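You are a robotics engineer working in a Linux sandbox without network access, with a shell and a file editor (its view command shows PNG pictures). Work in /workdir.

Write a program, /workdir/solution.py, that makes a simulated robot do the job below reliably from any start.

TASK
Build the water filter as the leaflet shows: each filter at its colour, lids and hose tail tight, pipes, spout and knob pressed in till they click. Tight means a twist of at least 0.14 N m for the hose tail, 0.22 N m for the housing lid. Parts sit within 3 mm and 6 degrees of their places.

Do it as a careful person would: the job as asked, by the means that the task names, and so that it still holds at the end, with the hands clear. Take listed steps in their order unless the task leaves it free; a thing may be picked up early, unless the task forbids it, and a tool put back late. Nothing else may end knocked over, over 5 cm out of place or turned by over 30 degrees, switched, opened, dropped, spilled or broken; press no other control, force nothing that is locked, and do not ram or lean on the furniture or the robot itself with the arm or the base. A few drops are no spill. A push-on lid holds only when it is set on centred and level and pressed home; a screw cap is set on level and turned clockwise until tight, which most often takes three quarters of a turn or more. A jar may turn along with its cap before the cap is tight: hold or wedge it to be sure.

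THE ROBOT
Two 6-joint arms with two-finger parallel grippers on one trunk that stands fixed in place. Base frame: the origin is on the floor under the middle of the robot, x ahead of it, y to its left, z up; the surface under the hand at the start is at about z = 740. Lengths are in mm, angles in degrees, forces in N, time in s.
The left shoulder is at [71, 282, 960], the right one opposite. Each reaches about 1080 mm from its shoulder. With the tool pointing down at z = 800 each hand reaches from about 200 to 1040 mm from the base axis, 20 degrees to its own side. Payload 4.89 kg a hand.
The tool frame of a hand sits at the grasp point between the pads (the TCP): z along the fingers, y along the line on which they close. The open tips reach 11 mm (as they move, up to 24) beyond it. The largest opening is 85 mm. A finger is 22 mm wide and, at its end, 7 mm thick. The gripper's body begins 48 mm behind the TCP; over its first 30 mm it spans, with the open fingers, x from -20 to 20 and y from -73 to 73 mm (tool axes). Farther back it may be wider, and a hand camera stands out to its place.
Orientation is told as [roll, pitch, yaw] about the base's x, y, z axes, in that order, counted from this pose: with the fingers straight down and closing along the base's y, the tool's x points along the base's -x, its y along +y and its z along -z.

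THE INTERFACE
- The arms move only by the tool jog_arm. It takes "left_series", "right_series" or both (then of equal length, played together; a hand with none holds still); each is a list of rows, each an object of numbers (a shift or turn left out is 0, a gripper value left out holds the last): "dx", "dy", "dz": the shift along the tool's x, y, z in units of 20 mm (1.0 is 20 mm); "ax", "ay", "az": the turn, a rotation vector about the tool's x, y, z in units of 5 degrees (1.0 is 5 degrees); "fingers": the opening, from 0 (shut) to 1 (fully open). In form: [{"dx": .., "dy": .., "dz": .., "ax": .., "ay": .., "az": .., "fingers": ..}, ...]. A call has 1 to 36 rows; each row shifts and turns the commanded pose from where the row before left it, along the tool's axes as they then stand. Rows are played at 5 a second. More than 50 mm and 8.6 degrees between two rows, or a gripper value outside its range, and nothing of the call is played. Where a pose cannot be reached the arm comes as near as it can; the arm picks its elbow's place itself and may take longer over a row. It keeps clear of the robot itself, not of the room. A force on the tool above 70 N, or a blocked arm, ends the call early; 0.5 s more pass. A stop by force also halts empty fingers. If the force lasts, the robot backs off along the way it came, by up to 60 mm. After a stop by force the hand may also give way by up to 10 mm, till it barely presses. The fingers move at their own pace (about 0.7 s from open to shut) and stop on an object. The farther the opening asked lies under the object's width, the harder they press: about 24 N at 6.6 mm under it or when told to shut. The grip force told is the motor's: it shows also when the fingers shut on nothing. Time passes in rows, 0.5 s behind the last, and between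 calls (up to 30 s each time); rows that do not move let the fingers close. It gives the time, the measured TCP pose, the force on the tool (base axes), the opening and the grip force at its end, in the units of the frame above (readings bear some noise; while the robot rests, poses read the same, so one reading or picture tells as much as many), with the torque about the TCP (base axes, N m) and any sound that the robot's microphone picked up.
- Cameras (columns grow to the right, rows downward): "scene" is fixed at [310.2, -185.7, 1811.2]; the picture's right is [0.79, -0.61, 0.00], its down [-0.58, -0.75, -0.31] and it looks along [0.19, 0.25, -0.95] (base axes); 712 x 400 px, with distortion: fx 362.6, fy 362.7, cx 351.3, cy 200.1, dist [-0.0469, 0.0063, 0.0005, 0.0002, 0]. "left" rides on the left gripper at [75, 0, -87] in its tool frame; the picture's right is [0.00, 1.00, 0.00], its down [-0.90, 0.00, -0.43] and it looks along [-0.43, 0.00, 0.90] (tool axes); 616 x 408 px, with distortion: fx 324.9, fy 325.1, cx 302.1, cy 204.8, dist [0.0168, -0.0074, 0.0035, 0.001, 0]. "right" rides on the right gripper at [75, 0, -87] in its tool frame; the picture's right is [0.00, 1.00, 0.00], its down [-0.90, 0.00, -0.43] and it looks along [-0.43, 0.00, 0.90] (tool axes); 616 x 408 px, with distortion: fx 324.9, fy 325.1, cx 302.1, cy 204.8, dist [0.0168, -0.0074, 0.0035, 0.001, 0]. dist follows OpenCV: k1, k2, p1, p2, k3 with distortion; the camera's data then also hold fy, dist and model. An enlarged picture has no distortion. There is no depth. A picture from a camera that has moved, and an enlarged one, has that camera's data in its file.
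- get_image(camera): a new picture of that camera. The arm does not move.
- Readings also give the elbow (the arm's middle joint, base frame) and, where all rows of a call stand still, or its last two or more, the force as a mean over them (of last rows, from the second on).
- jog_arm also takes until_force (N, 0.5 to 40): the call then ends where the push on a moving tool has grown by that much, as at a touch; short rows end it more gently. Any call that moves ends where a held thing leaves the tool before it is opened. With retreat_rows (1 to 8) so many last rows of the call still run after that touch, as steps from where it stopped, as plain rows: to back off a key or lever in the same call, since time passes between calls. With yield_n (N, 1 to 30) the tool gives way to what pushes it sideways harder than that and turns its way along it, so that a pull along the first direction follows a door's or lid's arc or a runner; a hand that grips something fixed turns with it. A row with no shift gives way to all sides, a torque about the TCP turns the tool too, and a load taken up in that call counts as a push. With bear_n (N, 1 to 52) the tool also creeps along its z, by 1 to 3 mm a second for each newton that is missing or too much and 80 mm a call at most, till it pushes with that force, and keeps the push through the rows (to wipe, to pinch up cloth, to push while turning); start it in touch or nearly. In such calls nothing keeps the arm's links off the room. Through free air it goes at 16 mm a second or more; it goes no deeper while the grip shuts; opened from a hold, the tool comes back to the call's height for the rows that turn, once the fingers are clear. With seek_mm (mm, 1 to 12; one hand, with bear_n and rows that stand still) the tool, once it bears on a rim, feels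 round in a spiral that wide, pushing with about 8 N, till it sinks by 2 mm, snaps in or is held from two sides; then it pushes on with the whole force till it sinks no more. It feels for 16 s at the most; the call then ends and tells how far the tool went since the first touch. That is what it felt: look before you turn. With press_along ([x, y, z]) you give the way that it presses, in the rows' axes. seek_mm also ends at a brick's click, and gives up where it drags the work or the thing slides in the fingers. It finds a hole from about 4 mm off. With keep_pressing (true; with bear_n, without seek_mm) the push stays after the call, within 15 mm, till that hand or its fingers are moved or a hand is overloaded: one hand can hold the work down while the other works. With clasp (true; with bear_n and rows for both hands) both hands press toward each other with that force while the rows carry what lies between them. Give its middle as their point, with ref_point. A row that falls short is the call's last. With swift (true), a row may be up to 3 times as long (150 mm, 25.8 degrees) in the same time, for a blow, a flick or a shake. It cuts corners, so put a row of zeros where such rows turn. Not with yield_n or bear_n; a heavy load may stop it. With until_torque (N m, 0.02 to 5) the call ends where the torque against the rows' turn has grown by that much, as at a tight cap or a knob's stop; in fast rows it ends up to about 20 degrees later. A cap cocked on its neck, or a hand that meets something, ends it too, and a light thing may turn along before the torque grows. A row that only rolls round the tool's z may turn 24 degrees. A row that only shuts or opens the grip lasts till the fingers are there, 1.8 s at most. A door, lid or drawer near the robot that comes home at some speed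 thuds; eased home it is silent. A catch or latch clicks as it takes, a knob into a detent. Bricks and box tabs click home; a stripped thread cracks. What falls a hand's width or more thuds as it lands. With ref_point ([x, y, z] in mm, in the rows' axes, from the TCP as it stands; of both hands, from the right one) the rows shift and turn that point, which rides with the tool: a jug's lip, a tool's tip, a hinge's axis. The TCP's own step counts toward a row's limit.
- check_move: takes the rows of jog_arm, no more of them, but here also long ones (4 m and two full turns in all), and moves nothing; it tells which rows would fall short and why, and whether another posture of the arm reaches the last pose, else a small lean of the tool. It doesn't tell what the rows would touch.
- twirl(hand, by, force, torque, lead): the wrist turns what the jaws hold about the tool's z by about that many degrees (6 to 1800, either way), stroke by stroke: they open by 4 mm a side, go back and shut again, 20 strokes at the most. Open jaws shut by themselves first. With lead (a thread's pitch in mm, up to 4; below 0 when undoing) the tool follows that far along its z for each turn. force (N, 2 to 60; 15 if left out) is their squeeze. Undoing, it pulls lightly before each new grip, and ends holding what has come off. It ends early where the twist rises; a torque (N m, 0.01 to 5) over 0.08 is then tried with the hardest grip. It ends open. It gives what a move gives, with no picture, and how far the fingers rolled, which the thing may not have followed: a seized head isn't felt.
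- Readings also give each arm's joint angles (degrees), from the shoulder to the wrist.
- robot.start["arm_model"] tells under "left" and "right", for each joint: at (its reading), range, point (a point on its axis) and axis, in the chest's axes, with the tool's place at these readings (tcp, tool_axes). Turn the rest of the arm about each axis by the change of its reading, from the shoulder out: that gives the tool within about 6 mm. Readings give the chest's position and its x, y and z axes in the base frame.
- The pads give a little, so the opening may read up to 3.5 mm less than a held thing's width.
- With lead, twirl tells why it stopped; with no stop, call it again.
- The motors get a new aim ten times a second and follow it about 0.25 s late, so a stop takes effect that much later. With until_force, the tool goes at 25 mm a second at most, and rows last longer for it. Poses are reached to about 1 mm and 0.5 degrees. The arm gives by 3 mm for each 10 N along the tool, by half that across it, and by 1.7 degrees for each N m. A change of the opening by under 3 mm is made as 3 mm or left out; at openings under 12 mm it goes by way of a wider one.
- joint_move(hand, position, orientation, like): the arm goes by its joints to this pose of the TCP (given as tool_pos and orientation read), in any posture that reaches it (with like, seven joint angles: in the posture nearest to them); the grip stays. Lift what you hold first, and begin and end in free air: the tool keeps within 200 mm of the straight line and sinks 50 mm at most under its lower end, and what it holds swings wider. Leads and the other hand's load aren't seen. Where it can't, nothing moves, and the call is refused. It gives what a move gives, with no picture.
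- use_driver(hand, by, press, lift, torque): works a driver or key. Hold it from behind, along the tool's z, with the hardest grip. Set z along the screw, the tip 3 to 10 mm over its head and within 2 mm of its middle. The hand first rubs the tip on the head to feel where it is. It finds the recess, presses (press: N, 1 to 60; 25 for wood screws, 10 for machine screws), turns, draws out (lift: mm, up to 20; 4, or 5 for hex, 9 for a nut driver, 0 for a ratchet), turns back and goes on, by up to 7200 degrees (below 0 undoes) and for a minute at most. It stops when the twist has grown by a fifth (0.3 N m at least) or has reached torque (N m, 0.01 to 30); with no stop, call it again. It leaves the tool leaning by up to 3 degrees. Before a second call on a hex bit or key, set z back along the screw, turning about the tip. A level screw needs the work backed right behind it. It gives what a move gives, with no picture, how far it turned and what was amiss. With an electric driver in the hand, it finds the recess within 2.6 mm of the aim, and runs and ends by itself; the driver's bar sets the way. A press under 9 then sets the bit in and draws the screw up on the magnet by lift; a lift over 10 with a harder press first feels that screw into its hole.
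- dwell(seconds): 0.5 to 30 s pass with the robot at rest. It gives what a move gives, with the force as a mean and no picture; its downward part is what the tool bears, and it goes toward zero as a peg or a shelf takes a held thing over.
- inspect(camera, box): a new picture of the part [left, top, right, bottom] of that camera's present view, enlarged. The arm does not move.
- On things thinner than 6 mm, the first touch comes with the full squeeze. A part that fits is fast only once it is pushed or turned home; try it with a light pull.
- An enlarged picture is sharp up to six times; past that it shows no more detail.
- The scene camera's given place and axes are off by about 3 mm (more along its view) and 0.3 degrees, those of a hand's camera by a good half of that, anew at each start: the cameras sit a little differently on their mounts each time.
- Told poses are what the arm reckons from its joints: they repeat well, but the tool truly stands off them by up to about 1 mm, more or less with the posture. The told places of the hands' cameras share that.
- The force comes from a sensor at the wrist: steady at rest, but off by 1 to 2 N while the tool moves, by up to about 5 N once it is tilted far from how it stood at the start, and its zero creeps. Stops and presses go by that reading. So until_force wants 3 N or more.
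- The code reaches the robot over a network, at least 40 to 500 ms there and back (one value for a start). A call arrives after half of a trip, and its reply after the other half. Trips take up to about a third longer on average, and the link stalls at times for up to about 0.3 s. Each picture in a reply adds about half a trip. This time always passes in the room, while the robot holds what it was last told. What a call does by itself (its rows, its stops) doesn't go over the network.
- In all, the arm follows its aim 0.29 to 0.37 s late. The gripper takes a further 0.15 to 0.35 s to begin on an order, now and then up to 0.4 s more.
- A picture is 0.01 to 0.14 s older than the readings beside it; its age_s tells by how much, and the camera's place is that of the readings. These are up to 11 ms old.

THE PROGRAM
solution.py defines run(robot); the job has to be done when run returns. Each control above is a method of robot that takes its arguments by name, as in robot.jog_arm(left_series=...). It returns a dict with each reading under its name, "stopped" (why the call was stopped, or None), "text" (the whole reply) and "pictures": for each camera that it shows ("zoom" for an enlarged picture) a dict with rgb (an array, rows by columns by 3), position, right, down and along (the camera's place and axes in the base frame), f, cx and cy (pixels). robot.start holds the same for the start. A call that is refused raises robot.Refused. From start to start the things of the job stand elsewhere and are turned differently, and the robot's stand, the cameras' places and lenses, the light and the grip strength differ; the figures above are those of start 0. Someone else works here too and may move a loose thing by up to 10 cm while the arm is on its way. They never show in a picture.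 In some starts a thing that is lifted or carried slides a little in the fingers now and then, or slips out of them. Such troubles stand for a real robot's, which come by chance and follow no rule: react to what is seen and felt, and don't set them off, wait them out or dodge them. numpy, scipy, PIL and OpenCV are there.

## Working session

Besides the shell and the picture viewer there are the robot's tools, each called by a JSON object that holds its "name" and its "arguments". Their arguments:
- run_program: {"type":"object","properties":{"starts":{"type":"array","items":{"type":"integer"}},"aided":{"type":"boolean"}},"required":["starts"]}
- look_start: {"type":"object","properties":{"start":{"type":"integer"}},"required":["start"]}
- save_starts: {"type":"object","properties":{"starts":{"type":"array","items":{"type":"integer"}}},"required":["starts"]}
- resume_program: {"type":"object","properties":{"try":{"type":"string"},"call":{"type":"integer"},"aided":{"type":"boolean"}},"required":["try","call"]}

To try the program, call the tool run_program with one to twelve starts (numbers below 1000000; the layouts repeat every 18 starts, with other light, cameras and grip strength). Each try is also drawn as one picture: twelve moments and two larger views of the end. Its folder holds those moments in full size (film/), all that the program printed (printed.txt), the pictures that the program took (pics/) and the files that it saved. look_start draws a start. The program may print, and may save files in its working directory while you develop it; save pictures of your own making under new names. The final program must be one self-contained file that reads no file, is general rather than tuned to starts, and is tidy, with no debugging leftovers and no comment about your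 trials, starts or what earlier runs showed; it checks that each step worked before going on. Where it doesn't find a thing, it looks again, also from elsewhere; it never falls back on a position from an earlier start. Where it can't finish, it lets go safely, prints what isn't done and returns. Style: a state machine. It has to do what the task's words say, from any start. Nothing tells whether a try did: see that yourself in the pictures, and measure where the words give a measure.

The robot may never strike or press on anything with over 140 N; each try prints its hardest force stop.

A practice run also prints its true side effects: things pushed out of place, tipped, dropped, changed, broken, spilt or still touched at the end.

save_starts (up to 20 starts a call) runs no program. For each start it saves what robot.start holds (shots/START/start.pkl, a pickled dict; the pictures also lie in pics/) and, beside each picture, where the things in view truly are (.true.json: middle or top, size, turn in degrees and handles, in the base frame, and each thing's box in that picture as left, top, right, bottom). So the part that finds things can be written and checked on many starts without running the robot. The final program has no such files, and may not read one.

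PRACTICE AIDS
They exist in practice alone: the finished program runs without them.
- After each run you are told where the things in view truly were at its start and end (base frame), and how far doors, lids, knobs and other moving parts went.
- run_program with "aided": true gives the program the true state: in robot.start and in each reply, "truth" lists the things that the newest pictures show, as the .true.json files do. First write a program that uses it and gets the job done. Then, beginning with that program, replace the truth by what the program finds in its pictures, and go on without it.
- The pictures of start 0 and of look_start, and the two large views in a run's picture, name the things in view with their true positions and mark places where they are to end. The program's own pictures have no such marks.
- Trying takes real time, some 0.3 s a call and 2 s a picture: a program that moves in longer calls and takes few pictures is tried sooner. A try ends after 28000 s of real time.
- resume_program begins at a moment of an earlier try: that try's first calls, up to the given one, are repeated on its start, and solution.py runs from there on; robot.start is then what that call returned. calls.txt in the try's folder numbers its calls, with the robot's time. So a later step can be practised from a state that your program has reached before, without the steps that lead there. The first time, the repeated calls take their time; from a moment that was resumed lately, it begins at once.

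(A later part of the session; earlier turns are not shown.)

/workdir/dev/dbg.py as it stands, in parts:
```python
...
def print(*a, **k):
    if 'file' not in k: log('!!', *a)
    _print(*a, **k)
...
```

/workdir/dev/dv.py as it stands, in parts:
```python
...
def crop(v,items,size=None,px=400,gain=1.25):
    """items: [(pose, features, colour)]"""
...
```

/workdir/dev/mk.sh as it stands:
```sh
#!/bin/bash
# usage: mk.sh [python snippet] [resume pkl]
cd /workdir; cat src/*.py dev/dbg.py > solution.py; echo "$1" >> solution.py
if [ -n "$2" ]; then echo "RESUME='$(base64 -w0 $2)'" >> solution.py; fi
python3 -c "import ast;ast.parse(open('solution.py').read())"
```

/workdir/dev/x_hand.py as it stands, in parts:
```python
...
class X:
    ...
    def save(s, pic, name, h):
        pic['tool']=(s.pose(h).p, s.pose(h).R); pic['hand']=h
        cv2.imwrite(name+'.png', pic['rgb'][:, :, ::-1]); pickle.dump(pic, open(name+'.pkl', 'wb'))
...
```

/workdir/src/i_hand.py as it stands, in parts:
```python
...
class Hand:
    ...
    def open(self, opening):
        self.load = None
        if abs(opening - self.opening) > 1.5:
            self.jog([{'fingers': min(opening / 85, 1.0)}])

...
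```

```bash
cd /workdir && grep "^\[\|!!\|gauge\|sight\|check" runs/033_start401/log.txt | cut -c1-200; cat src/*.py > solution.py
```

```text
[106] CARRY gap 19.4 off [-221.0, 66.2]
!! Trouble: the housing slipped out of the fingers.
[107] RECOVER 
[109] SURVEY 
[133] PLAN 
[133] APPROACH housing left spin 345 lean 0 cost 0.0 drop 0.0 seat from [484.8, 132.9, 802.1] to [580.8, 105.0, 759.5]
    sight 1.07 [-0.2, 0.3, 0.0] [-0.0, 0.0, -0.4] err [-0.4, 0.2, 0.1] tilt 0.0/0
[136] GRASP 
    gauge 0.76 vs nominal [0.5, 0.0, -0.2] [-0.0, -0.4, -0.0] err [0.2, -0.2, 0.1] tilt 0.3/0
[141] CARRY gap 20.5 off [-96.4, 27.6]
[142] AIM gap 37.7 off [0.6, -0.5]
    gauge 0.47 vs nominal [0.4, -0.0, -0.0] [-0.0, -0.3, 0.0] err [-0.7, -0.1, 0.4] tilt 0.4/0
    gauge 0.51 vs nominal [0.4, -0.1, 0.0] [-0.1, -0.3, 0.0] err [-0.3, -0.2, 0.5] tilt 0.4/1
!! Trouble: injected.
[146] RECOVER gap 22.3 off [0.2, 0.4]
[146] CARRY gap 31.9 off [96.6, -27.3]
[147] AIM gap 30.0 off [0.2, -0.7]
    gauge 0.78 vs nominal [0.5, 0.0, -0.2] [-0.0, -0.5, 0.0] err [-0.1, -0.4, -0.1] tilt 0.1/0
[149] LOWER gap 29.8 off [-0.0, -0.4]
[150] RELEASE gap -0.1 off [-0.4, -0.0]
[152] SURVEY 
[176] PLAN 
[176] APPROACH housing right spin 45 lean 0 cost 0.0 drop 0.0 seat from [484.0, 133.4, 802.0] to [580.8, 105.5, 759.8]
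    sight 1.01 [0.3, 0.8, -0.0] [0.0, -0.0, -1.2] err [0.4, 0.2, -0.0] tilt 0.0/0
[179] GRASP 
    gauge 0.55 vs nominal [-0.8, -0.7, -1.3] [-0.5, 0.5, 0.0] err [0.3, -0.1, -0.2] tilt 0.5/0
[184] CARRY gap 19.0 off [-97.0, 28.2]
[185] AIM gap 37.9 off [0.1, -0.3]
    gauge 0.37 vs nominal [-0.8, -0.7, -1.3] [-0.5, 0.5, 0.0] err [-0.3, 0.2, -0.3] tilt 0.3/1
    gauge 0.47 vs nominal [-1.4, -1.2, -1.1] [-0.9, 0.9, 0.0] err [-0.3, 0.1, -0.3] tilt 0.9/0
[189] LOWER gap 22.9 off [-0.6, -0.4]
[191] RELEASE gap -0.9 off [0.2, -0.2]
[193] CHECK 
    check 0.44 [0.1, 0.0, 0.4] 0.5 err [-0.5, -0.3, 0.5] tilt 0.5/0 | goal err [-0.2, -0.0, 0.1] tilt 0.0/0
!! undone [4, 5, 6, 7, 8, 9, 10, 11, 12, 13, 14, 15, 16, 17, 18]
```

```bash
cd /workdir && dev/mk.sh "Bench.leaflet=UNSEEN
_carry=Job.carry
ONCE=[1]
def carry(self):
    if ONCE: ONCE.pop(); raise Trouble('injected')
    return _carry(self)
Job.carry=carry
STOP=lambda j,n: j.bench.steps[3].done" runs/030_start401/s106_carry.pkl
```

```text
(no output)
```

{"name": "resume_program", "arguments": {"try": "030_start401", "call": 106, "aided": true}}

```text
start 401: the program ran to its end; ended at 362 s after 49 calls; force stops 0; side effects: none; picture: runs/034_start401/film.png
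truly, at the start (base frame, mm): drip cup middle [446.0, -85.0, 763.0], turned -90.0 degrees; filter housing middle [667.0, 401.0, 802.0], turned -119.0 degrees; sediment filter middle [539.0, 272.0, 798.0], turned -90.0 degrees; housing seal middle [431.0, 185.0, 761.0], turned -90.0 degrees; filter housing middle [360.0, 172.0, 802.0], turned 1.0 degrees; carbon filter middle [447.0, 272.0, 798.0], turned -90.0 degrees; housing seal middle [416.0, -168.0, 761.0], turned -90.0 degrees; filter housing middle [389.0, 362.0, 802.0], turned 142.0 degrees; mineral filter middle [689.0, 141.0, 798.0], turned 171.0 degrees; housing seal middle [416.0, -252.0, 761.0], turned -90.0 degrees; hose tail middle [456.0, 31.0, 763.0], turned 75.0 degrees; flow knob middle [406.0, -11.0, 760.0], turned 86.0 degrees; housing lid middle [499.0, -243.0, 768.0], turned -68.0 degrees; link pipe middle [611.0, -221.0, 835.0], turned -90.0 degrees; housing lid middle [511.0, -330.0, 768.0], turned -90.0 degrees; link pipe middle [611.0, -267.0, 835.0], turned -90.0 degrees
truly, at the end (base frame, mm): drip cup middle [558.0, -129.0, 773.0], turned -105.0 degrees; filter housing middle [667.0, 401.0, 802.0], turned -119.0 degrees; sediment filter middle [539.0, 272.0, 798.0], turned -90.0 degrees; housing seal middle [431.0, 185.0, 761.0], turned -90.0 degrees; filter housing middle [581.0, 106.0, 812.0], turned -1.0 degrees; carbon filter middle [447.0, 272.0, 798.0], turned -90.0 degrees; housing seal middle [416.0, -168.0, 761.0], turned -90.0 degrees; filter housing middle [389.0, 362.0, 802.0], turned 142.0 degrees; mineral filter middle [474.0, -129.0, 798.0], turned 171.0 degrees; housing seal middle [416.0, -252.0, 761.0], turned -90.0 degrees; hose tail middle [623.0, 162.0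, 792.0], turned -160.0 degrees; flow knob middle [549.0, 162.0, 785.0], turned 99.0 degrees; housing lid middle [499.0, -243.0, 768.0], turned -68.0 degrees; link pipe middle [611.0, -221.0, 835.0], turned -90.0 degrees; housing lid middle [511.0, -330.0, 768.0], turned -90.0 degrees; link pipe middle [611.0, -267.0, 835.0], turned -90.0 degrees
Trouble: injected.
undone [4, 5, 6, 7, 8, 9, 10, 11, 12, 13, 14, 15, 16, 17, 18]
```

```bash
cd /workdir && grep "^\[\|!!\|gauge\|sight\|check" runs/034_start401/log.txt | cut -c1-200; cat src/*.py > solution.py
```

```text
[106] CARRY gap 19.4 off [-221.0, 66.2]
!! Trouble: injected.
[106] RECOVER gap 19.4 off [-221.0, 66.2]
[106] CARRY gap 29.4 off [-84.0, 151.1]
[107] AIM gap 29.8 off [-0.1, -0.2]
    gauge 0.23 vs nominal [-0.4, 0.5, -15.7] [0.0, -0.1, 0.0] err [0.3, -2.9, 0.1] tilt 0.3/4
    gauge 0.24 vs nominal [-0.4, 0.5, -15.7] [0.0, -0.1, 0.0] err [0.2, -2.8, -0.5] tilt 0.3/4
[111] LOWER gap 29.8 off [-0.2, 0.0]
[112] RELEASE gap 0.8 off [0.6, -0.3]
[114] SURVEY 
[138] PLAN 
[138] APPROACH housing left spin 255 lean 0 cost 0.0 drop 0.0 seat from [431.2, 46.4, 802.5] to [580.8, 105.3, 759.7]
    sight 1.24 [0.1, -0.5, -0.0] [0.0, -0.0, 0.9] err [-0.3, 0.3, 0.4] tilt 0.0/0
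[141] GRASP 
    gauge 0.81 vs nominal [-0.0, 0.3, 1.0] [0.1, 0.1, -0.0] err [-0.5, 0.7, 2.0] tilt 0.3/0
[146] CARRY gap 22.3 off [-149.5, -58.4]
[147] AIM gap 37.3 off [0.0, 0.1]
    gauge 0.47 vs nominal [-0.3, -0.1, -0.2] [-0.3, 0.2, -0.0] err [-0.1, -0.6, 0.7] tilt 0.4/0
    gauge 0.51 vs nominal [-0.4, -0.1, -0.4] [-0.3, 0.3, -0.0] err [-0.2, 0.2, 0.3] tilt 0.4/0
[151] LOWER gap 23.3 off [0.3, -0.1]
[152] RELEASE gap 0.2 off [0.5, -0.3]
[154] CHECK 
    check 0.34 [0.0, 0.1, 0.2] 0.4 err [-0.5, -0.2, 0.1] tilt 0.4/0 | goal err [-0.2, -0.4, -0.1] tilt 0.0/0
!! undone [4, 5, 6, 7, 8, 9, 10, 11, 12, 13, 14, 15, 16, 17, 18]
```

```bash
cd /workdir && cat src/*.py > solution.py && cp solution.py solution_035.py && rm -rf src_035 && cp -r src src_035 && grep -c "" solution.py && grep -n "pickle\|open(" solution.py | grep -v "hand.open\|\.open(\|def open"
```

```text
2088
```

{"name": "run_program", "arguments": {"starts": [412,413,414,415,416,417,418,419,420,421,422,423]}}

```text
start 412: the program ran to its end; ended at 1231 s after 460 calls; force stops 0; side effects: none; picture: runs/035_start412/film.png
truly, at the start (base frame, mm): drip cup middle [486.0, -118.0, 763.0], turned 160.0 degrees; filter housing middle [800.0, 439.0, 766.0], turned 148.0 degrees; sediment filter middle [589.0, 222.0, 798.0], turned -90.0 degrees; housing seal middle [481.0, 135.0, 761.0], turned -90.0 degrees; filter housing middle [409.0, 442.0, 766.0], turned -146.0 degrees; carbon filter middle [530.0, 213.0, 798.0], turned -91.0 degrees; housing seal middle [466.0, -218.0, 761.0], turned -90.0 degrees; filter housing middle [456.0, 265.0, 802.0], turned 59.0 degrees; mineral filter middle [681.0, 222.0, 798.0], turned -90.0 degrees; housing seal middle [466.0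, -302.0, 761.0], turned -90.0 degrees; hose tail middle [506.0, 10.0, 763.0], turned 133.0 degrees; housing lid middle [579.0, -305.0, 768.0], turned -23.0 degrees; link pipe middle [661.0, -271.0, 835.0], turned -90.0 degrees; housing lid middle [532.0, -446.0, 767.0], turned -158.0 degrees; link pipe middle [661.0, -317.0, 835.0], turned -90.0 degrees; housing lid middle [421.0, -434.0, 766.0], turned -79.0 degrees
truly, at the end (base frame, mm): drip cup middle [608.0, -180.0, 773.0], turned 160.0 degrees; filter housing middle [631.0, -115.0, 812.0], turned 91.0 degrees; sediment filter middle [630.0, 55.0, 826.0], turned -106.0 degrees; housing seal middle [631.0, 55.0, 852.0], turned -116.0 degrees; filter housing middle [631.0, -30.0, 812.0], turned 1.0 degrees; carbon filter middle [629.0, -30.0, 826.0], turned -110.0 degrees; housing seal middle [631.0, -29.0, 852.0], turned -116.0 degrees; filter housing middle [631.0, 55.0, 812.0], turned 1.0 degrees; mineral filter middle [630.0, -115.0, 826.0], turned -118.0 degrees; housing seal middle [631.0, -115.0, 852.0], turned 12.0 degrees; hose tail middle [673.0, 112.0, 792.0], turned 44.0 degrees; flow knob middle [599.0, 112.0, 785.0], turned 75.0 degrees; housing lid middle [631.0, -30.0, 871.0], turned -51.0 degrees; link pipe middle [654.0, 55.0, 842.0], turned -90.0 degrees; housing lid middle [631.0, -115.0, 871.0], turned -64.0 degrees; link pipe middle [655.0, -30.0, 842.0], turned -90.0 degrees
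Trouble: the seal slipped out of the fingers.

start 413: the program ran to its end; ended at 919 s after 375 calls; force stops 0; side effects: none; picture: runs/035_start413/film.png
truly, at the start (base frame, mm): drip cup middle [493.0, -110.0, 763.0], turned -168.0 degrees; filter housing middle [726.0, 343.0, 802.0], turned 16.0 degrees; sediment filter middle [609.0, 178.0, 798.0], turned 174.0 degrees; housing seal middle [481.0, 135.0, 761.0], turned -90.0 degrees; filter housing middle [595.0, 347.0, 802.0], turned -6.0 degrees; carbon filter middle [462.0, 223.0, 798.0], turned -150.0 degrees; housing seal middle [466.0, -218.0, 761.0], turned -90.0 degrees; filter housing middle [450.0, 330.0, 802.0], turned 171.0 degrees; mineral filter middle [677.0, 176.0, 798.0], turned 79.0 degrees; housing seal middle [466.0, -302.0, 761.0], turned -90.0 degrees; hose tail middle [460.0, 53.0, 763.0], turned -28.0 degrees; flow knob middle [539.0, 33.0, 760.0], turned 180.0 degrees; housing lid middle [561.0, -280.0, 768.0], turned -90.0 degrees; link pipe middle [661.0, -271.0, 835.0], turned -90.0 degrees; housing lid middle [561.0, -380.0, 768.0], turned -90.0 degrees; link pipe middle [661.0, -317.0, 835.0], turned -90.0 degrees
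truly, at the end (base frame, mm): drip cup middle [607.0, -180.0, 773.0], turned -168.0 degrees; filter housing middle [631.0, -30.0, 812.0], turned 1.0 degrees; sediment filter middle [630.0, 55.0, 826.0], turned 178.0 degrees; housing seal middle [631.0, 55.0, 852.0], turned -116.0 degrees; filter housing middle [631.0, -115.0, 812.0], turned -89.0 degrees; carbon filter middle [630.0, -30.0, 826.0], turned -162.0 degrees; housing seal middle [632.0, -29.0, 852.0], turned -111.0 degrees; filter housing middle [631.0, 55.0, 812.0], turned -179.0 degrees; mineral filter middle [630.0, -116.0, 826.0], turned 46.0 degrees; housing seal middle [631.0, -115.0, 852.0], turned -115.0 degrees; hose tail middle [673.0, 112.0, 792.0], turned -135.0 degrees; flow knob middle [599.0, 112.0, 785.0], turned -151.0 degrees; housing lid middle [631.0, 55.0, 871.0], turned -68.0 degrees; link pipe middle [654.0, 55.0, 842.0], turned -90.0 degrees; housing lid middle [631.0, -115.0, 871.0], turned -90.0 degrees; link pipe middle [654.0, -30.0, 842.0], turned -90.0 degrees

start 414: the program ran to its end; ended at 1035 s after 400 calls; force stops 0; side effects: none; picture: runs/035_start414/film.png
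truly, at the start (base frame, mm): drip cup middle [464.0, -80.0, 763.0], turned 149.0 degrees; filter housing middle [662.0, 352.0, 802.0], turned -139.0 degrees; sediment filter middle [598.0, 255.0, 798.0], turned 144.0 degrees; housing seal middle [481.0, 185.0, 761.0], turned -90.0 degrees; filter housing middle [409.0, 281.0, 802.0], turned -50.0 degrees; carbon filter middle [528.0, 268.0, 798.0], turned -90.0 degrees; housing seal middle [466.0, -168.0, 761.0], turned -90.0 degrees; filter housing middle [451.0, 375.0, 802.0], turned -142.0 degrees; mineral filter middle [717.0, 272.0, 798.0], turned 130.0 degrees; housing seal middle [466.0, -252.0, 761.0], turned -90.0 degrees; hose tail middle [524.0, 77.0, 763.0], turned -111.0 degrees; flow knob middle [519.0, 9.0, 760.0], turned -19.0 degrees; housing lid middle [561.0, -230.0, 768.0], turned -90.0 degrees; link pipe middle [661.0, -221.0, 835.0], turned -90.0 degrees; housing lid middle [561.0, -330.0, 768.0], turned -90.0 degrees; link pipe middle [661.0, -267.0, 835.0], turned -90.0 degrees
truly, at the end (base frame, mm): drip cup middle [607.0, -130.0, 773.0], turned 134.0 degrees; filter housing middle [631.0, -65.0, 812.0], turned 180.0 degrees; sediment filter middle [633.0, 104.0, 826.0], turned 136.0 degrees; housing seal middle [631.0, 105.0, 852.0], turned -104.0 degrees; filter housing middle [631.0, 20.0, 812.0], turned -89.0 degrees; carbon filter middle [630.0, 20.0, 826.0], turned -119.0 degrees; housing seal middle [631.0, 20.0, 852.0], turned -116.0 degrees; filter housing middle [631.0, 105.0, 812.0], turned -179.0 degrees; mineral filter middle [630.0, -65.0, 826.0], turned 98.0 degrees; housing seal middle [630.0, -65.0, 852.0], turned -117.0 degrees; hose tail middle [673.0, 162.0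, 792.0], turned 45.0 degrees; flow knob middle [599.0, 162.0, 785.0], turned -20.0 degrees; housing lid middle [631.0, 105.0, 871.0], turned -70.0 degrees; link pipe middle [655.0, 105.0, 842.0], turned -90.0 degrees; housing lid middle [631.0, 20.0, 871.0], turned -77.0 degrees; link pipe middle [654.0, 19.0, 842.0], turned -90.0 degrees

start 415: the program ran to its end; ended at 1099 s after 459 calls; force stops 0; side effects: none; picture: runs/035_start415/film.png
truly, at the start (base frame, mm): drip cup middle [463.0, -186.0, 763.0], turned 1.0 degrees; filter housing middle [844.0, 229.0, 766.0], turned -124.0 degrees; sediment filter middle [566.0, 158.0, 798.0], turned -88.0 degrees; housing seal middle [481.0, 85.0, 761.0], turned -90.0 degrees; filter housing middle [531.0, 294.0, 802.0], turned 75.0 degrees; carbon filter middle [507.0, 167.0, 798.0], turned -172.0 degrees; housing seal middle [466.0, -268.0, 761.0], turned -90.0 degrees; filter housing middle [429.0, 256.0, 802.0], turned 106.0 degrees; mineral filter middle [671.0, 132.0, 798.0], turned -116.0 degrees; housing seal middle [466.0, -352.0, 761.0], turned -90.0 degrees; hose tail middle [466.0, 7.0, 763.0], turned 67.0 degrees; flow knob middle [482.0, -63.0, 760.0], turned -147.0 degrees; housing lid middle [548.0, -355.0, 768.0], turned 9.0 degrees; link pipe middle [661.0, -321.0, 835.0], turned -90.0 degrees; housing lid middle [561.0, -430.0, 768.0], turned -90.0 degrees; link pipe middle [661.0, -367.0, 835.0], turned -90.0 degrees
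truly, at the end (base frame, mm): drip cup middle [607.0, -230.0, 773.0], turned -29.0 degrees; filter housing middle [631.0, -165.0, 812.0], turned -179.0 degrees; sediment filter middle [629.0, 4.0, 826.0], turned -88.0 degrees; housing seal middle [631.0, -80.0, 852.0], turned -68.0 degrees; filter housing middle [631.0, -80.0, 812.0], turned 91.0 degrees; carbon filter middle [632.0, -80.0, 826.0], turned 161.0 degrees; housing seal middle [631.0, 5.0, 852.0], turned -52.0 degrees; filter housing middle [630.0, 5.0, 812.0], turned 91.0 degrees; mineral filter middle [630.0, -165.0, 826.0], turned -131.0 degrees; hose tail middle [672.0, 62.0, 792.0], turned 174.0 degrees; flow knob middle [598.0, 62.0, 785.0], turned -147.0 degrees; housing lid middle [631.0, -80.0, 871.0], turned 68.0 degrees; link pipe middle [654.0, 5.0, 842.0], turned -90.0 degrees; housing lid middle [631.0, -165.0, 871.0], turned -91.0 degrees; link pipe middle [654.0, -80.0, 842.0], turned -90.0 degrees; housing lid middle [630.0, 5.0, 871.0], turned -66.0 degrees
Trouble: the lid slipped out of the fingers.

start 416: the program ran to its end; ended at 1053 s after 420 calls; force stops 0; side effects: none; picture: runs/035_start416/film.png
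truly, at the start (base frame, mm): drip cup middle [664.0, 100.0, 763.0], turned -64.0 degrees; filter housing middle [920.0, 373.0, 802.0], turned 26.0 degrees; sediment filter middle [789.0, 272.0, 798.0], turned -90.0 degrees; housing seal middle [681.0, 185.0, 761.0], turned -90.0 degrees; filter housing middle [736.0, 387.0, 802.0], turned 173.0 degrees; carbon filter middle [711.0, 253.0, 798.0], turned 26.0 degrees; housing seal middle [666.0, -168.0, 761.0], turned -90.0 degrees; filter housing middle [647.0, 344.0, 802.0], turned -151.0 degrees; mineral filter middle [860.0, 228.0, 798.0], turned 116.0 degrees; housing seal middle [666.0, -252.0, 761.0], turned -90.0 degrees; hose tail middle [737.0, 171.0, 763.0], turned 148.0 degrees; flow knob middle [669.0, -28.0, 760.0], turned -4.0 degrees; housing lid middle [770.0, -232.0, 768.0], turned -63.0 degrees; link pipe middle [861.0, -221.0, 835.0], turned -90.0 degrees; housing lid middle [761.0, -330.0, 768.0], turned -90.0 degrees; link pipe middle [861.0, -267.0, 835.0], turned -90.0 degrees
truly, at the end (base frame, mm): drip cup middle [808.0, -130.0, 773.0], turned -80.0 degrees; filter housing middle [831.0, 105.0, 812.0], turned 1.0 degrees; sediment filter middle [830.0, 106.0, 826.0], turned -105.0 degrees; housing seal middle [831.0, 105.0, 852.0], turned -102.0 degrees; filter housing middle [831.0, -65.0, 812.0], turned 91.0 degrees; carbon filter middle [831.0, 20.0, 826.0], turned 12.0 degrees; housing seal middle [831.0, 20.0, 852.0], turned -106.0 degrees; filter housing middle [831.0, 20.0, 812.0], turned 180.0 degrees; mineral filter middle [830.0, -66.0, 826.0], turned 88.0 degrees; housing seal middle [831.0, -66.0, 852.0], turned -70.0 degrees; hose tail middle [873.0, 162.0, 792.0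], turned 22.0 degrees; flow knob middle [799.0, 162.0, 785.0], turned 10.0 degrees; housing lid middle [831.0, 105.0, 871.0], turned 0.0 degrees; link pipe middle [855.0, 105.0, 842.0], turned -90.0 degrees; housing lid middle [831.0, -65.0, 871.0], turned -89.0 degrees; link pipe middle [855.0, 20.0, 842.0], turned -90.0 degrees

start 417: the program ran to its end; ended at 935 s after 371 calls; force stops 0; side effects: none; picture: runs/035_start417/film.png
truly, at the start (base frame, mm): drip cup middle [458.0, -173.0, 763.0], turned -179.0 degrees; filter housing middle [671.0, 247.0, 802.0], turned -62.0 degrees; sediment filter middle [553.0, 143.0, 798.0], turned 25.0 degrees; housing seal middle [431.0, 85.0, 761.0], turned -90.0 degrees; filter housing middle [571.0, 401.0, 766.0], turned 160.0 degrees; carbon filter middle [482.0, 151.0, 798.0], turned 12.0 degrees; housing seal middle [416.0, -268.0, 761.0], turned -90.0 degrees; filter housing middle [360.0, 309.0, 802.0], turned -153.0 degrees; mineral filter middle [689.0, 158.0, 798.0], turned 47.0 degrees; housing seal middle [416.0, -352.0, 761.0], turned -90.0 degrees; hose tail middle [446.0, 5.0, 767.0], turned -90.0 degrees; flow knob middle [448.0, -63.0, 760.0], turned 22.0 degrees; housing lid middle [511.0, -330.0, 768.0], turned -90.0 degrees; link pipe middle [611.0, -321.0, 835.0], turned -90.0 degrees; housing lid middle [511.0, -430.0, 768.0], turned -90.0 degrees; link pipe middle [611.0, -367.0, 835.0], turned -90.0 degrees
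truly, at the end (base frame, mm): drip cup middle [557.0, -230.0, 773.0], turned 166.0 degrees; filter housing middle [581.0, -80.0, 812.0], turned -89.0 degrees; sediment filter middle [581.0, 4.0, 826.0], turned 10.0 degrees; housing seal middle [581.0, 5.0, 852.0], turned -120.0 degrees; filter housing middle [581.0, -165.0, 812.0], turned 91.0 degrees; carbon filter middle [580.0, -81.0, 826.0], turned 1.0 degrees; housing seal middle [581.0, -80.0, 852.0], turned -116.0 degrees; filter housing middle [581.0, 5.0, 812.0], turned -179.0 degrees; mineral filter middle [580.0, -166.0, 826.0], turned 18.0 degrees; housing seal middle [581.0, -165.0, 852.0], turned -70.0 degrees; hose tail middle [623.0, 62.0, 792.0], turned -90.0 degrees; flow knob middle [549.0, 62.0, 785.0], turned 33.0 degrees; housing lid middle [581.0, -80.0, 871.0], turned -58.0 degrees; link pipe middle [605.0, 5.0, 842.0], turned -90.0 degrees; housing lid middle [581.0, -165.0, 871.0], turned -90.0 degrees; link pipe middle [605.0, -80.0, 842.0], turned -90.0 degrees

start 418: the program ran to its end; ended at 1026 s after 416 calls; force stops 0; side effects: none; picture: runs/035_start418/film.png
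truly, at the start (base frame, mm): drip cup middle [560.0, -87.0, 763.0], turned -66.0 degrees; filter housing middle [763.0, 342.0, 802.0], turned -77.0 degrees; sediment filter middle [574.0, 269.0, 798.0], turned 139.0 degrees; housing seal middle [531.0, 185.0, 761.0], turned -90.0 degrees; filter housing middle [639.0, 360.0, 802.0], turned -91.0 degrees; carbon filter middle [506.0, 272.0, 798.0], turned 104.0 degrees; housing seal middle [516.0, -168.0, 761.0], turned -90.0 degrees; filter housing middle [498.0, 366.0, 802.0], turned -169.0 degrees; mineral filter middle [709.0, 239.0, 798.0], turned -142.0 degrees; housing seal middle [516.0, -252.0, 761.0], turned -90.0 degrees; hose tail middle [561.0, 72.0, 763.0], turned -65.0 degrees; flow knob middle [515.0, 6.0, 760.0], turned 50.0 degrees; housing lid middle [611.0, -230.0, 768.0], turned -90.0 degrees; link pipe middle [711.0, -221.0, 835.0], turned -90.0 degrees; housing lid middle [611.0, -330.0, 768.0], turned -90.0 degrees; link pipe middle [711.0, -267.0, 835.0], turned -90.0 degrees
truly, at the end (base frame, mm): drip cup middle [657.0, -130.0, 773.0], turned -67.0 degrees; filter housing middle [681.0, 105.0, 812.0], turned -89.0 degrees; sediment filter middle [682.0, 106.0, 826.0], turned 136.0 degrees; housing seal middle [681.0, 105.0, 852.0], turned -99.0 degrees; filter housing middle [681.0, -65.0, 812.0], turned -179.0 degrees; carbon filter middle [681.0, 22.0, 826.0], turned 89.0 degrees; housing seal middle [681.0, 20.0, 852.0], turned -116.0 degrees; filter housing middle [681.0, 20.0, 812.0], turned -179.0 degrees; mineral filter middle [680.0, -65.0, 826.0], turned -154.0 degrees; housing seal middle [681.0, -65.0, 852.0], turned -117.0 degrees; hose tail middle [723.0, 162.0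, 792.0], turned 164.0 degrees; flow knob middle [649.0, 162.0, 785.0], turned 61.0 degrees; housing lid middle [681.0, 105.0, 871.0], turned -69.0 degrees; link pipe middle [704.0, 105.0, 842.0], turned -90.0 degrees; housing lid middle [681.0, -65.0, 871.0], turned -87.0 degrees; link pipe middle [704.0, 20.0, 842.0], turned -90.0 degrees
Trouble: the fingers met something on their way to the drip cup.

start 419: the program ran to its end; ended at 1246 s after 584 calls; force stops 0; side effects: none; picture: runs/035_start419/film.png
truly, at the start (base frame, mm): drip cup middle [446.0, -85.0, 763.0], turned -90.0 degrees; filter housing middle [667.0, 401.0, 802.0], turned -119.0 degrees; sediment filter middle [539.0, 272.0, 798.0], turned -90.0 degrees; housing seal middle [431.0, 185.0, 761.0], turned -90.0 degrees; filter housing middle [360.0, 172.0, 802.0], turned 1.0 degrees; carbon filter middle [447.0, 272.0, 798.0], turned -90.0 degrees; housing seal middle [416.0, -168.0, 761.0], turned -90.0 degrees; filter housing middle [389.0, 362.0, 802.0], turned 142.0 degrees; mineral filter middle [689.0, 141.0, 798.0], turned 170.0 degrees; housing seal middle [416.0, -252.0, 761.0], turned -90.0 degrees; hose tail middle [456.0, 31.0, 763.0], turned 75.0 degrees; flow knob middle [406.0, -11.0, 760.0], turned 86.0 degrees; housing lid middle [499.0, -243.0, 768.0], turned -68.0 degrees; link pipe middle [611.0, -221.0, 835.0], turned -90.0 degrees; housing lid middle [511.0, -330.0, 768.0], turned -90.0 degrees; link pipe middle [611.0, -267.0, 835.0], turned -90.0 degrees
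truly, at the end (base frame, mm): drip cup middle [558.0, -130.0, 773.0], turned -105.0 degrees; filter housing middle [581.0, 20.0, 812.0], turned -179.0 degrees; sediment filter middle [581.0, 105.0, 826.0], turned -101.0 degrees; housing seal middle [580.0, 105.0, 852.0], turned -106.0 degrees; filter housing middle [581.0, 105.0, 812.0], turned 1.0 degrees; carbon filter middle [580.0, 20.0, 826.0], turned -119.0 degrees; housing seal middle [581.0, 20.0, 852.0], turned -116.0 degrees; filter housing middle [581.0, -65.0, 812.0], turned 91.0 degrees; mineral filter middle [582.0, -64.0, 826.0], turned -175.0 degrees; housing seal middle [581.0, -65.0, 852.0], turned -119.0 degrees; hose tail middle [623.0, 162.0, 792.0], turned -161.0 degrees; flow knob middle [549.0, 162.0, 785.0], turned 101.0 degrees; housing lid middle [581.0, -65.0, 871.0], turned -86.0 degrees; link pipe middle [604.0, 105.0, 842.0], turned -90.0 degrees; housing lid middle [581.0, 20.0, 871.0], turned -65.0 degrees; link pipe middle [605.0, -65.0, 842.0], turned -90.0 degrees
Trouble: the lid is not where it was.
Trouble: the lid slipped out of the fingers.
Trouble: the link pipe was missed.
Trouble: no link pipe is in sight and in reach.

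start 420: the program ran to its end; ended at 1402 s after 605 calls; force stops 0; side effects: none; picture: runs/035_start420/film.png
truly, at the start (base frame, mm): drip cup middle [602.0, -46.0, 763.0], turned 83.0 degrees; filter housing middle [778.0, 409.0, 802.0], turned -115.0 degrees; sediment filter middle [734.0, 239.0, 798.0], turned -38.0 degrees; housing seal middle [581.0, 185.0, 761.0], turned -90.0 degrees; filter housing middle [689.0, 360.0, 802.0], turned -91.0 degrees; carbon filter middle [558.0, 257.0, 798.0], turned -54.0 degrees; housing seal middle [566.0, -168.0, 761.0], turned -90.0 degrees; filter housing middle [565.0, 362.0, 802.0], turned -167.0 degrees; mineral filter middle [838.0, 175.0, 798.0], turned 40.0 degrees; housing seal middle [566.0, -252.0, 761.0], turned -90.0 degrees; hose tail middle [613.0, 102.0, 763.0], turned 23.0 degrees; flow knob middle [596.0, 10.0, 760.0], turned -90.0 degrees; housing lid middle [676.0, -238.0, 768.0], turned -49.0 degrees; link pipe middle [761.0, -221.0, 835.0], turned -90.0 degrees; housing lid middle [661.0, -330.0, 768.0], turned -90.0 degrees; link pipe middle [761.0, -267.0, 835.0], turned -90.0 degrees
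truly, at the end (base frame, mm): drip cup middle [707.0, -130.0, 773.0], turned 38.0 degrees; filter housing middle [731.0, 20.0, 812.0], turned -179.0 degrees; sediment filter middle [729.0, 104.0, 826.0], turned -48.0 degrees; housing seal middle [730.0, 105.0, 852.0], turned -104.0 degrees; filter housing middle [731.0, -65.0, 812.0], turned -180.0 degrees; carbon filter middle [730.0, 19.0, 826.0], turned -68.0 degrees; housing seal middle [730.0, 20.0, 852.0], turned -115.0 degrees; filter housing middle [731.0, 105.0, 812.0], turned -179.0 degrees; mineral filter middle [731.0, -66.0, 826.0], turned 23.0 degrees; housing seal middle [731.0, -65.0, 852.0], turned -113.0 degrees; hose tail middle [773.0, 162.0, 792.0], turned 67.0 degrees; flow knob middle [699.0, 162.0, 785.0], turned -90.0 degrees; housing lid middle [731.0, -65.0, 871.0], turned -115.0 degrees; link pipe middle [754.0, 105.0, 842.0], turned -89.0 degrees; housing lid middle [731.0, 20.0, 871.0], turned -87.0 degrees; link pipe middle [754.0, -65.0, 842.0], turned -91.0 degrees
Trouble: the hose tail was missed.
Trouble: the lid slipped out of the fingers.
Trouble: the link pipe was missed.
Trouble: no link pipe is in sight and in reach.

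start 421: the program ran to its end; ended at 1378 s after 520 calls; force stops 0; side effects: none; picture: runs/035_start421/film.png
truly, at the start (base frame, mm): drip cup middle [497.0, -69.0, 763.0], turned -93.0 degrees; filter housing middle [740.0, 346.0, 802.0], turned 154.0 degrees; sediment filter middle [596.0, 254.0, 798.0], turned -146.0 degrees; housing seal middle [481.0, 185.0, 761.0], turned -90.0 degrees; filter housing middle [640.0, 370.0, 802.0], turned -176.0 degrees; carbon filter middle [497.0, 272.0, 798.0], turned -90.0 degrees; housing seal middle [466.0, -168.0, 761.0], turned -90.0 degrees; filter housing middle [548.0, 366.0, 802.0], turned -96.0 degrees; mineral filter middle [677.0, 242.0, 798.0], turned -112.0 degrees; housing seal middle [466.0, -252.0, 761.0], turned -90.0 degrees; hose tail middle [473.0, 78.0, 763.0], turned 16.0 degrees; flow knob middle [529.0, -11.0, 760.0], turned 8.0 degrees; housing lid middle [550.0, -236.0, 768.0], turned -170.0 degrees; link pipe middle [661.0, -221.0, 835.0], turned -90.0 degrees; housing lid middle [561.0, -330.0, 768.0], turned -90.0 degrees; link pipe middle [661.0, -267.0, 835.0], turned -90.0 degrees
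truly, at the end (base frame, mm): drip cup middle [607.0, -130.0, 773.0], turned -109.0 degrees; filter housing middle [631.0, 20.0, 812.0], turned 91.0 degrees; sediment filter middle [630.0, 104.0, 826.0], turned -156.0 degrees; housing seal middle [631.0, 105.0, 852.0], turned -103.0 degrees; filter housing middle [631.0, 105.0, 812.0], turned -179.0 degrees; carbon filter middle [630.0, 21.0, 826.0], turned -105.0 degrees; housing seal middle [630.0, 20.0, 852.0], turned -117.0 degrees; filter housing middle [631.0, -65.0, 812.0], turned 1.0 degrees; mineral filter middle [631.0, -66.0, 826.0], turned -141.0 degrees; housing seal middle [631.0, -64.0, 852.0], turned -114.0 degrees; hose tail middle [673.0, 162.0, 792.0], turned -150.0 degrees; housing lid middle [631.0, 105.0, 871.0], turned -151.0 degrees; link pipe middle [654.0, 20.0, 842.0], turned -90.0 degrees; housing lid middle [631.0, 20.0, 871.0], turned -63.0 degrees; link pipe middle [655.0, 105.0, 842.0], turned -90.0 degrees; housing lid middle [631.0, -65.0, 871.0], turned -43.0 degrees
Trouble: the hose tail slipped out of the fingers.
Trouble: the housing slipped out of the fingers.
Trouble: the housing is not seen in its place.

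start 422: the program ran to its end; ended at 1104 s after 442 calls; force stops 0; side effects: none; picture: runs/035_start422/film.png
truly, at the start (base frame, mm): drip cup middle [537.0, -107.0, 763.0], turned 6.0 degrees; filter housing middle [721.0, 346.0, 802.0], turned 34.0 degrees; sediment filter middle [630.0, 172.0, 798.0], turned 2.0 degrees; housing seal middle [531.0, 135.0, 761.0], turned -90.0 degrees; filter housing middle [630.0, 357.0, 802.0], turned -71.0 degrees; carbon filter middle [547.0, 222.0, 798.0], turned -90.0 degrees; housing seal middle [516.0, -218.0, 761.0], turned -90.0 degrees; filter housing middle [520.0, 356.0, 802.0], turned 19.0 degrees; mineral filter middle [791.0, 169.0, 798.0], turned -34.0 degrees; housing seal middle [516.0, -302.0, 761.0], turned -90.0 degrees; hose tail middle [587.0, 88.0, 763.0], turned -179.0 degrees; flow knob middle [527.0, -38.0, 760.0], turned 175.0 degrees; housing lid middle [611.0, -280.0, 768.0], turned -90.0 degrees; link pipe middle [711.0, -271.0, 835.0], turned -90.0 degrees; housing lid middle [607.0, -434.0, 768.0], turned 83.0 degrees; link pipe middle [711.0, -317.0, 835.0], turned -90.0 degrees
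truly, at the end (base frame, mm): drip cup middle [657.0, -180.0, 773.0], turned -23.0 degrees; filter housing middle [681.0, -30.0, 812.0], turned 1.0 degrees; sediment filter middle [680.0, 56.0, 826.0], turned 0.0 degrees; housing seal middle [681.0, 55.0, 852.0], turned -105.0 degrees; filter housing middle [681.0, 55.0, 812.0], turned -89.0 degrees; carbon filter middle [681.0, -31.0, 826.0], turned -120.0 degrees; housing seal middle [681.0, -30.0, 852.0], turned -123.0 degrees; filter housing middle [681.0, -115.0, 812.0], turned 1.0 degrees; mineral filter middle [680.0, -116.0, 826.0], turned -46.0 degrees; housing seal middle [681.0, -115.0, 852.0], turned -110.0 degrees; hose tail middle [723.0, 112.0, 792.0], turned 19.0 degrees; flow knob middle [649.0, 112.0, 785.0], turned -125.0 degrees; housing lid middle [681.0, 55.0, 871.0], turned -68.0 degrees; link pipe middle [704.0, 55.0, 842.0], turned -90.0 degrees; housing lid middle [681.0, -115.0, 871.0], turned 134.0 degrees; link pipe middle [704.0, -30.0, 842.0], turned -90.0 degrees
Trouble: the housing does not go in.

start 423: the program ran to its end; ended at 1142 s after 407 calls; force stops 0; side effects: none; picture: runs/035_start423/film.png
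truly, at the start (base frame, mm): drip cup middle [560.0, -93.0, 763.0], turned 159.0 degrees; filter housing middle [810.0, 509.0, 766.0], turned 7.0 degrees; sediment filter middle [723.0, 232.0, 798.0], turned 165.0 degrees; housing seal middle [581.0, 185.0, 761.0], turned -90.0 degrees; filter housing middle [693.0, 382.0, 802.0], turned 76.0 degrees; carbon filter middle [575.0, 276.0, 798.0], turned -137.0 degrees; housing seal middle [566.0, -168.0, 761.0], turned -90.0 degrees; filter housing middle [552.0, 379.0, 802.0], turned 8.0 degrees; mineral filter middle [817.0, 284.0, 798.0], turned -94.0 degrees; housing seal middle [566.0, -252.0, 761.0], turned -90.0 degrees; hose tail middle [613.0, 92.0, 763.0], turned -69.0 degrees; flow knob middle [596.0, 10.0, 760.0], turned -90.0 degrees; housing lid middle [661.0, -230.0, 768.0], turned -90.0 degrees; link pipe middle [761.0, -221.0, 835.0], turned -90.0 degrees; housing lid middle [657.0, -401.0, 765.0], turned 170.0 degrees; link pipe middle [761.0, -267.0, 835.0], turned -90.0 degrees
truly, at the end (base frame, mm): drip cup middle [708.0, -130.0, 773.0], turned 129.0 degrees; filter housing middle [731.0, -65.0, 812.0], turned -89.0 degrees; sediment filter middle [729.0, 106.0, 826.0], turned 155.0 degrees; housing seal middle [731.0, 105.0, 852.0], turned -101.0 degrees; filter housing middle [731.0, 20.0, 812.0], turned 1.0 degrees; carbon filter middle [732.0, 20.0, 826.0], turned -153.0 degrees; housing seal middle [731.0, 21.0, 852.0], turned -111.0 degrees; filter housing middle [731.0, 105.0, 812.0], turned 1.0 degrees; mineral filter middle [730.0, -66.0, 826.0], turned -124.0 degrees; housing seal middle [730.0, -65.0, 852.0], turned -116.0 degrees; hose tail middle [773.0, 162.0, 792.0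], turned -118.0 degrees; flow knob middle [699.0, 162.0, 785.0], turned -90.0 degrees; housing lid middle [731.0, 20.0, 871.0], turned -84.0 degrees; link pipe middle [754.0, 105.0, 842.0], turned -90.0 degrees; housing lid middle [731.0, -65.0, 871.0], turned -132.0 degrees; link pipe middle [754.0, 20.0, 842.0], turned -90.0 degrees
```

```bash
cd /workdir; cat dev/ends.py; python3 dev/ends.py 035; ls runs/035_start419 runs/035_start419/pics | head -20
```

```text
exec(open('/workdir/dev/lib.py').read())
ims=[]
for d in sorted(glob.glob(f'/workdir/runs/{sys.argv[1]}*')):
    im=cv2.imread(sorted(glob.glob(d+'/film/*.png'))[-1])[:,:,::-1].astype(np.float32)
    r,g,b=cv2.split(cv2.GaussianBlur(im,(0,0),1)); m=((b>1.5*r+8)&(b<130)&(b>1.25*g)).astype(np.uint8); m[:, int(im.shape[1]*.75):]=0; m[int(im.shape[0]*.6):]=0
    y,x=np.median(np.argwhere(m),0); k=2.4
    M=np.array([[k,0,210-k*x],[0,k,150-k*y]]); c=cv2.warpAffine(im,M,(420,300),flags=cv2.INTER_CUBIC); c=np.ascontiguousarray(c*130/c.mean())
    cv2.putText(c,d[-3:],(4,16),0,.6,(255,255,0),2); ims.append(c)
save(tile(ims,3))
runs/035_start419:
calls.txt
film
film.png
pics
printed.txt
solution.py

runs/035_start419/pics:
000_left.json
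000_left.png
000_right.json
000_right.png
000_scene.json
000_scene.png
006_left.json
006_left.png
008_left.json
008_left.png
010_left.json
numpy/_core/fromnumeric.py:3860: RuntimeWarning: Mean of empty slice.
  return _methods._mean(a, axis=axis, dtype=dtype,
numpy/_core/_methods.py:136: RuntimeWarning: invalid value encountered in divide
  ret = um.true_divide(
/workdir/dev/ends.py:7: RuntimeWarning: invalid value encountered in divide
  M=np.array([[k,0,210-k*x],[0,k,150-k*y]]); c=cv2.warpAffine(im,M,(420,300),flags=cv2.INTER_CUBIC); c=np.ascontiguousarray(c*130/c.mean())
<string>:5: RuntimeWarning: invalid value encountered in cast
```

View /workdir/dev/v.png

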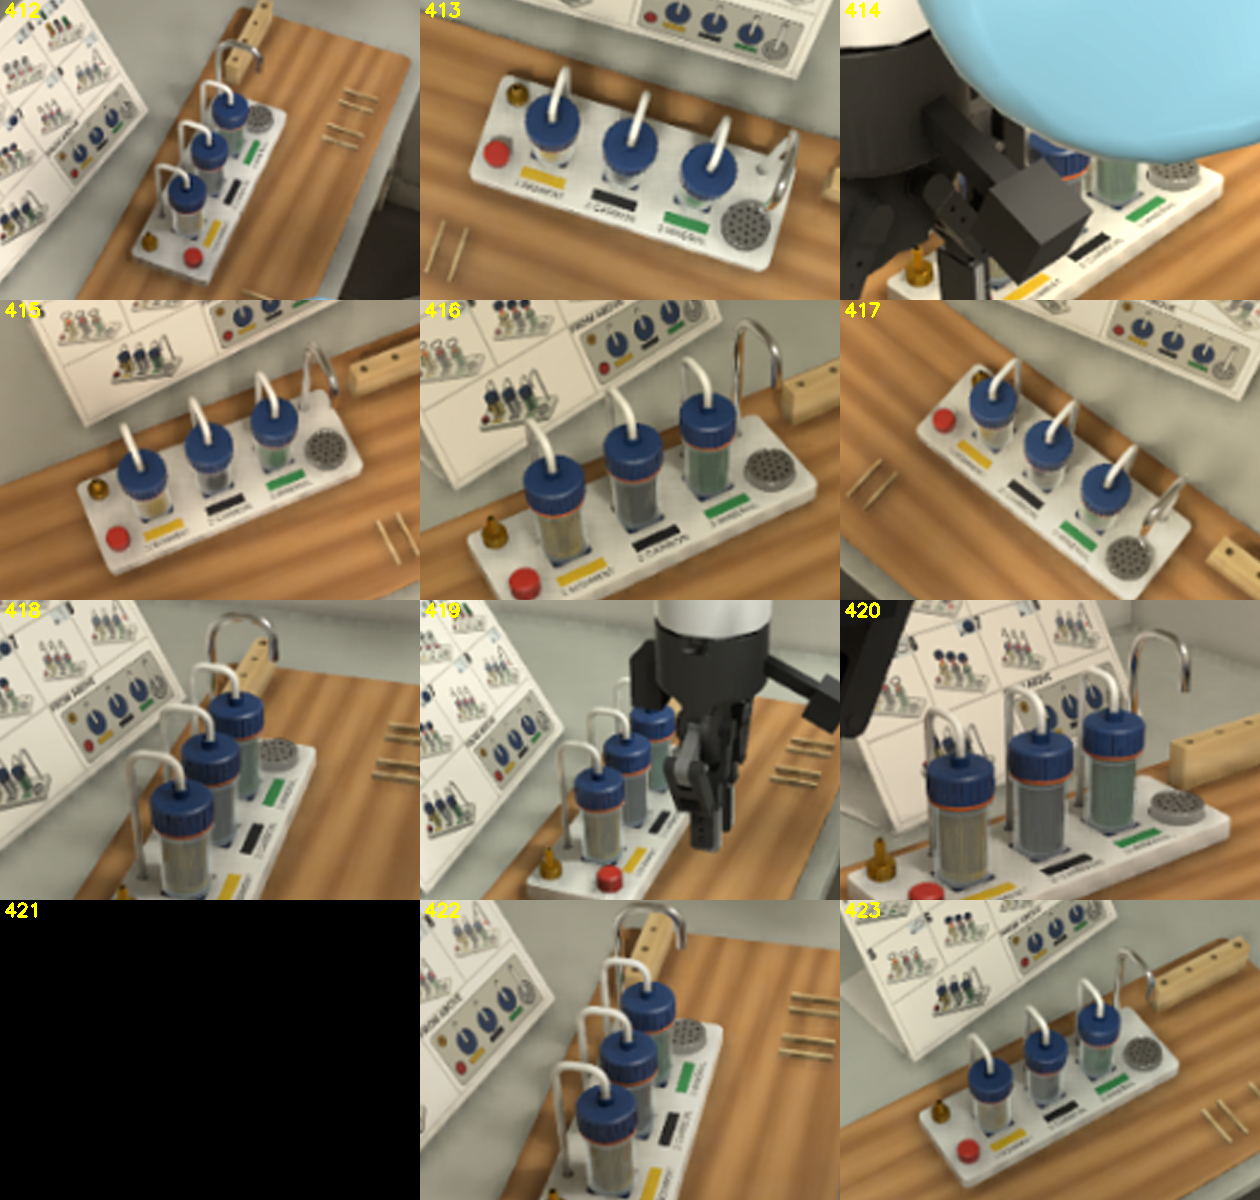

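```bash
cd /workdir && python3 - <<'EOF'
from PIL import Image
ims=[Image.open(f'/workdir/runs/035_start{s}/film.png').convert('RGB') for s in (414,419,421)]
print(ims[0].size)
w,h=ims[0].size
cs=[i.crop((0,int(h*0.58),w,h)) for i in ims]
W=Image.new('RGB',(w,sum(c.height for c in cs)))
for k,c in enumerate(cs): W.paste(c,(0,k*c.height))
W.save('/workdir/dev/v.png')
EOF
```

```text
(1280, 1000)
```

View /workdir/dev/v.png

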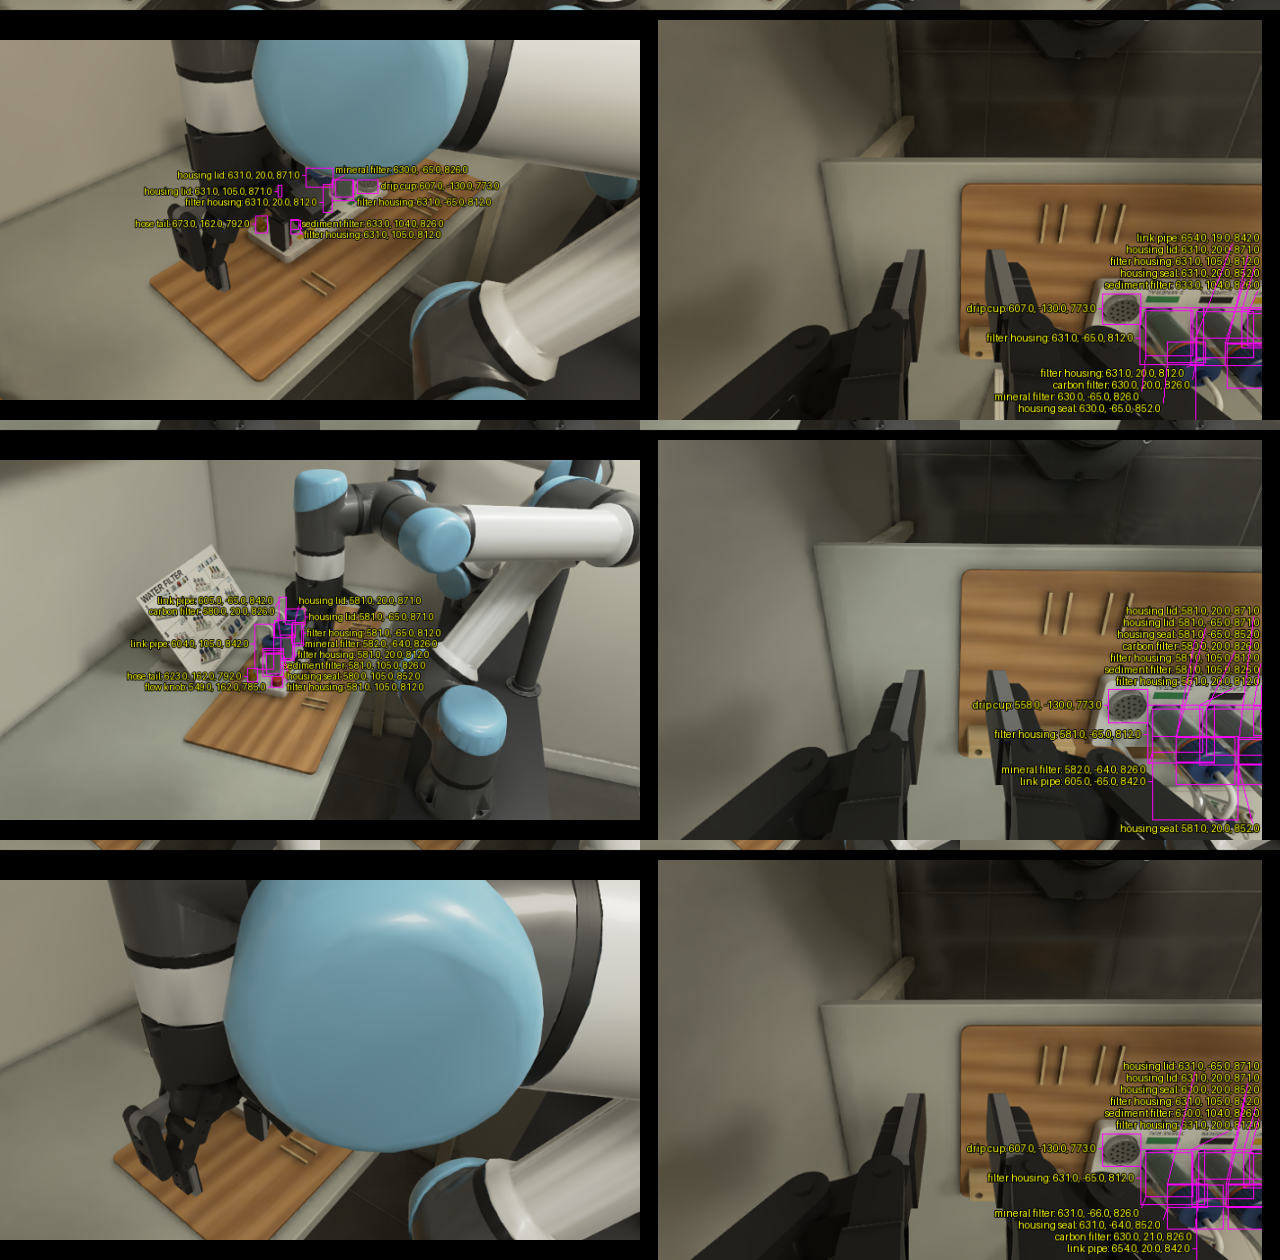

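```bash
cd /workdir && for s in 414 419 421; do tail -1 runs/035_start$s/calls.txt; done; cat src/*.py > solution.py; cat >> solution.py <<'EOF'


def run(robot):
    robot.start.setdefault('arm_model', None)
    def go(dx, dy, n):
        robot.jog_arm(right_series=[{'dx': -dx / 20 / n, 'dy': dy / 20 / n, 'fingers': 1.0}] * n)
    go(130, 330, 12)
    robot.get_image(camera='right')
    robot.get_image(camera='scene')
EOF
```

```text
400 1035.1 s jog_arm
584 1245.5 s jog_arm
520 1377.7 s jog_arm
```

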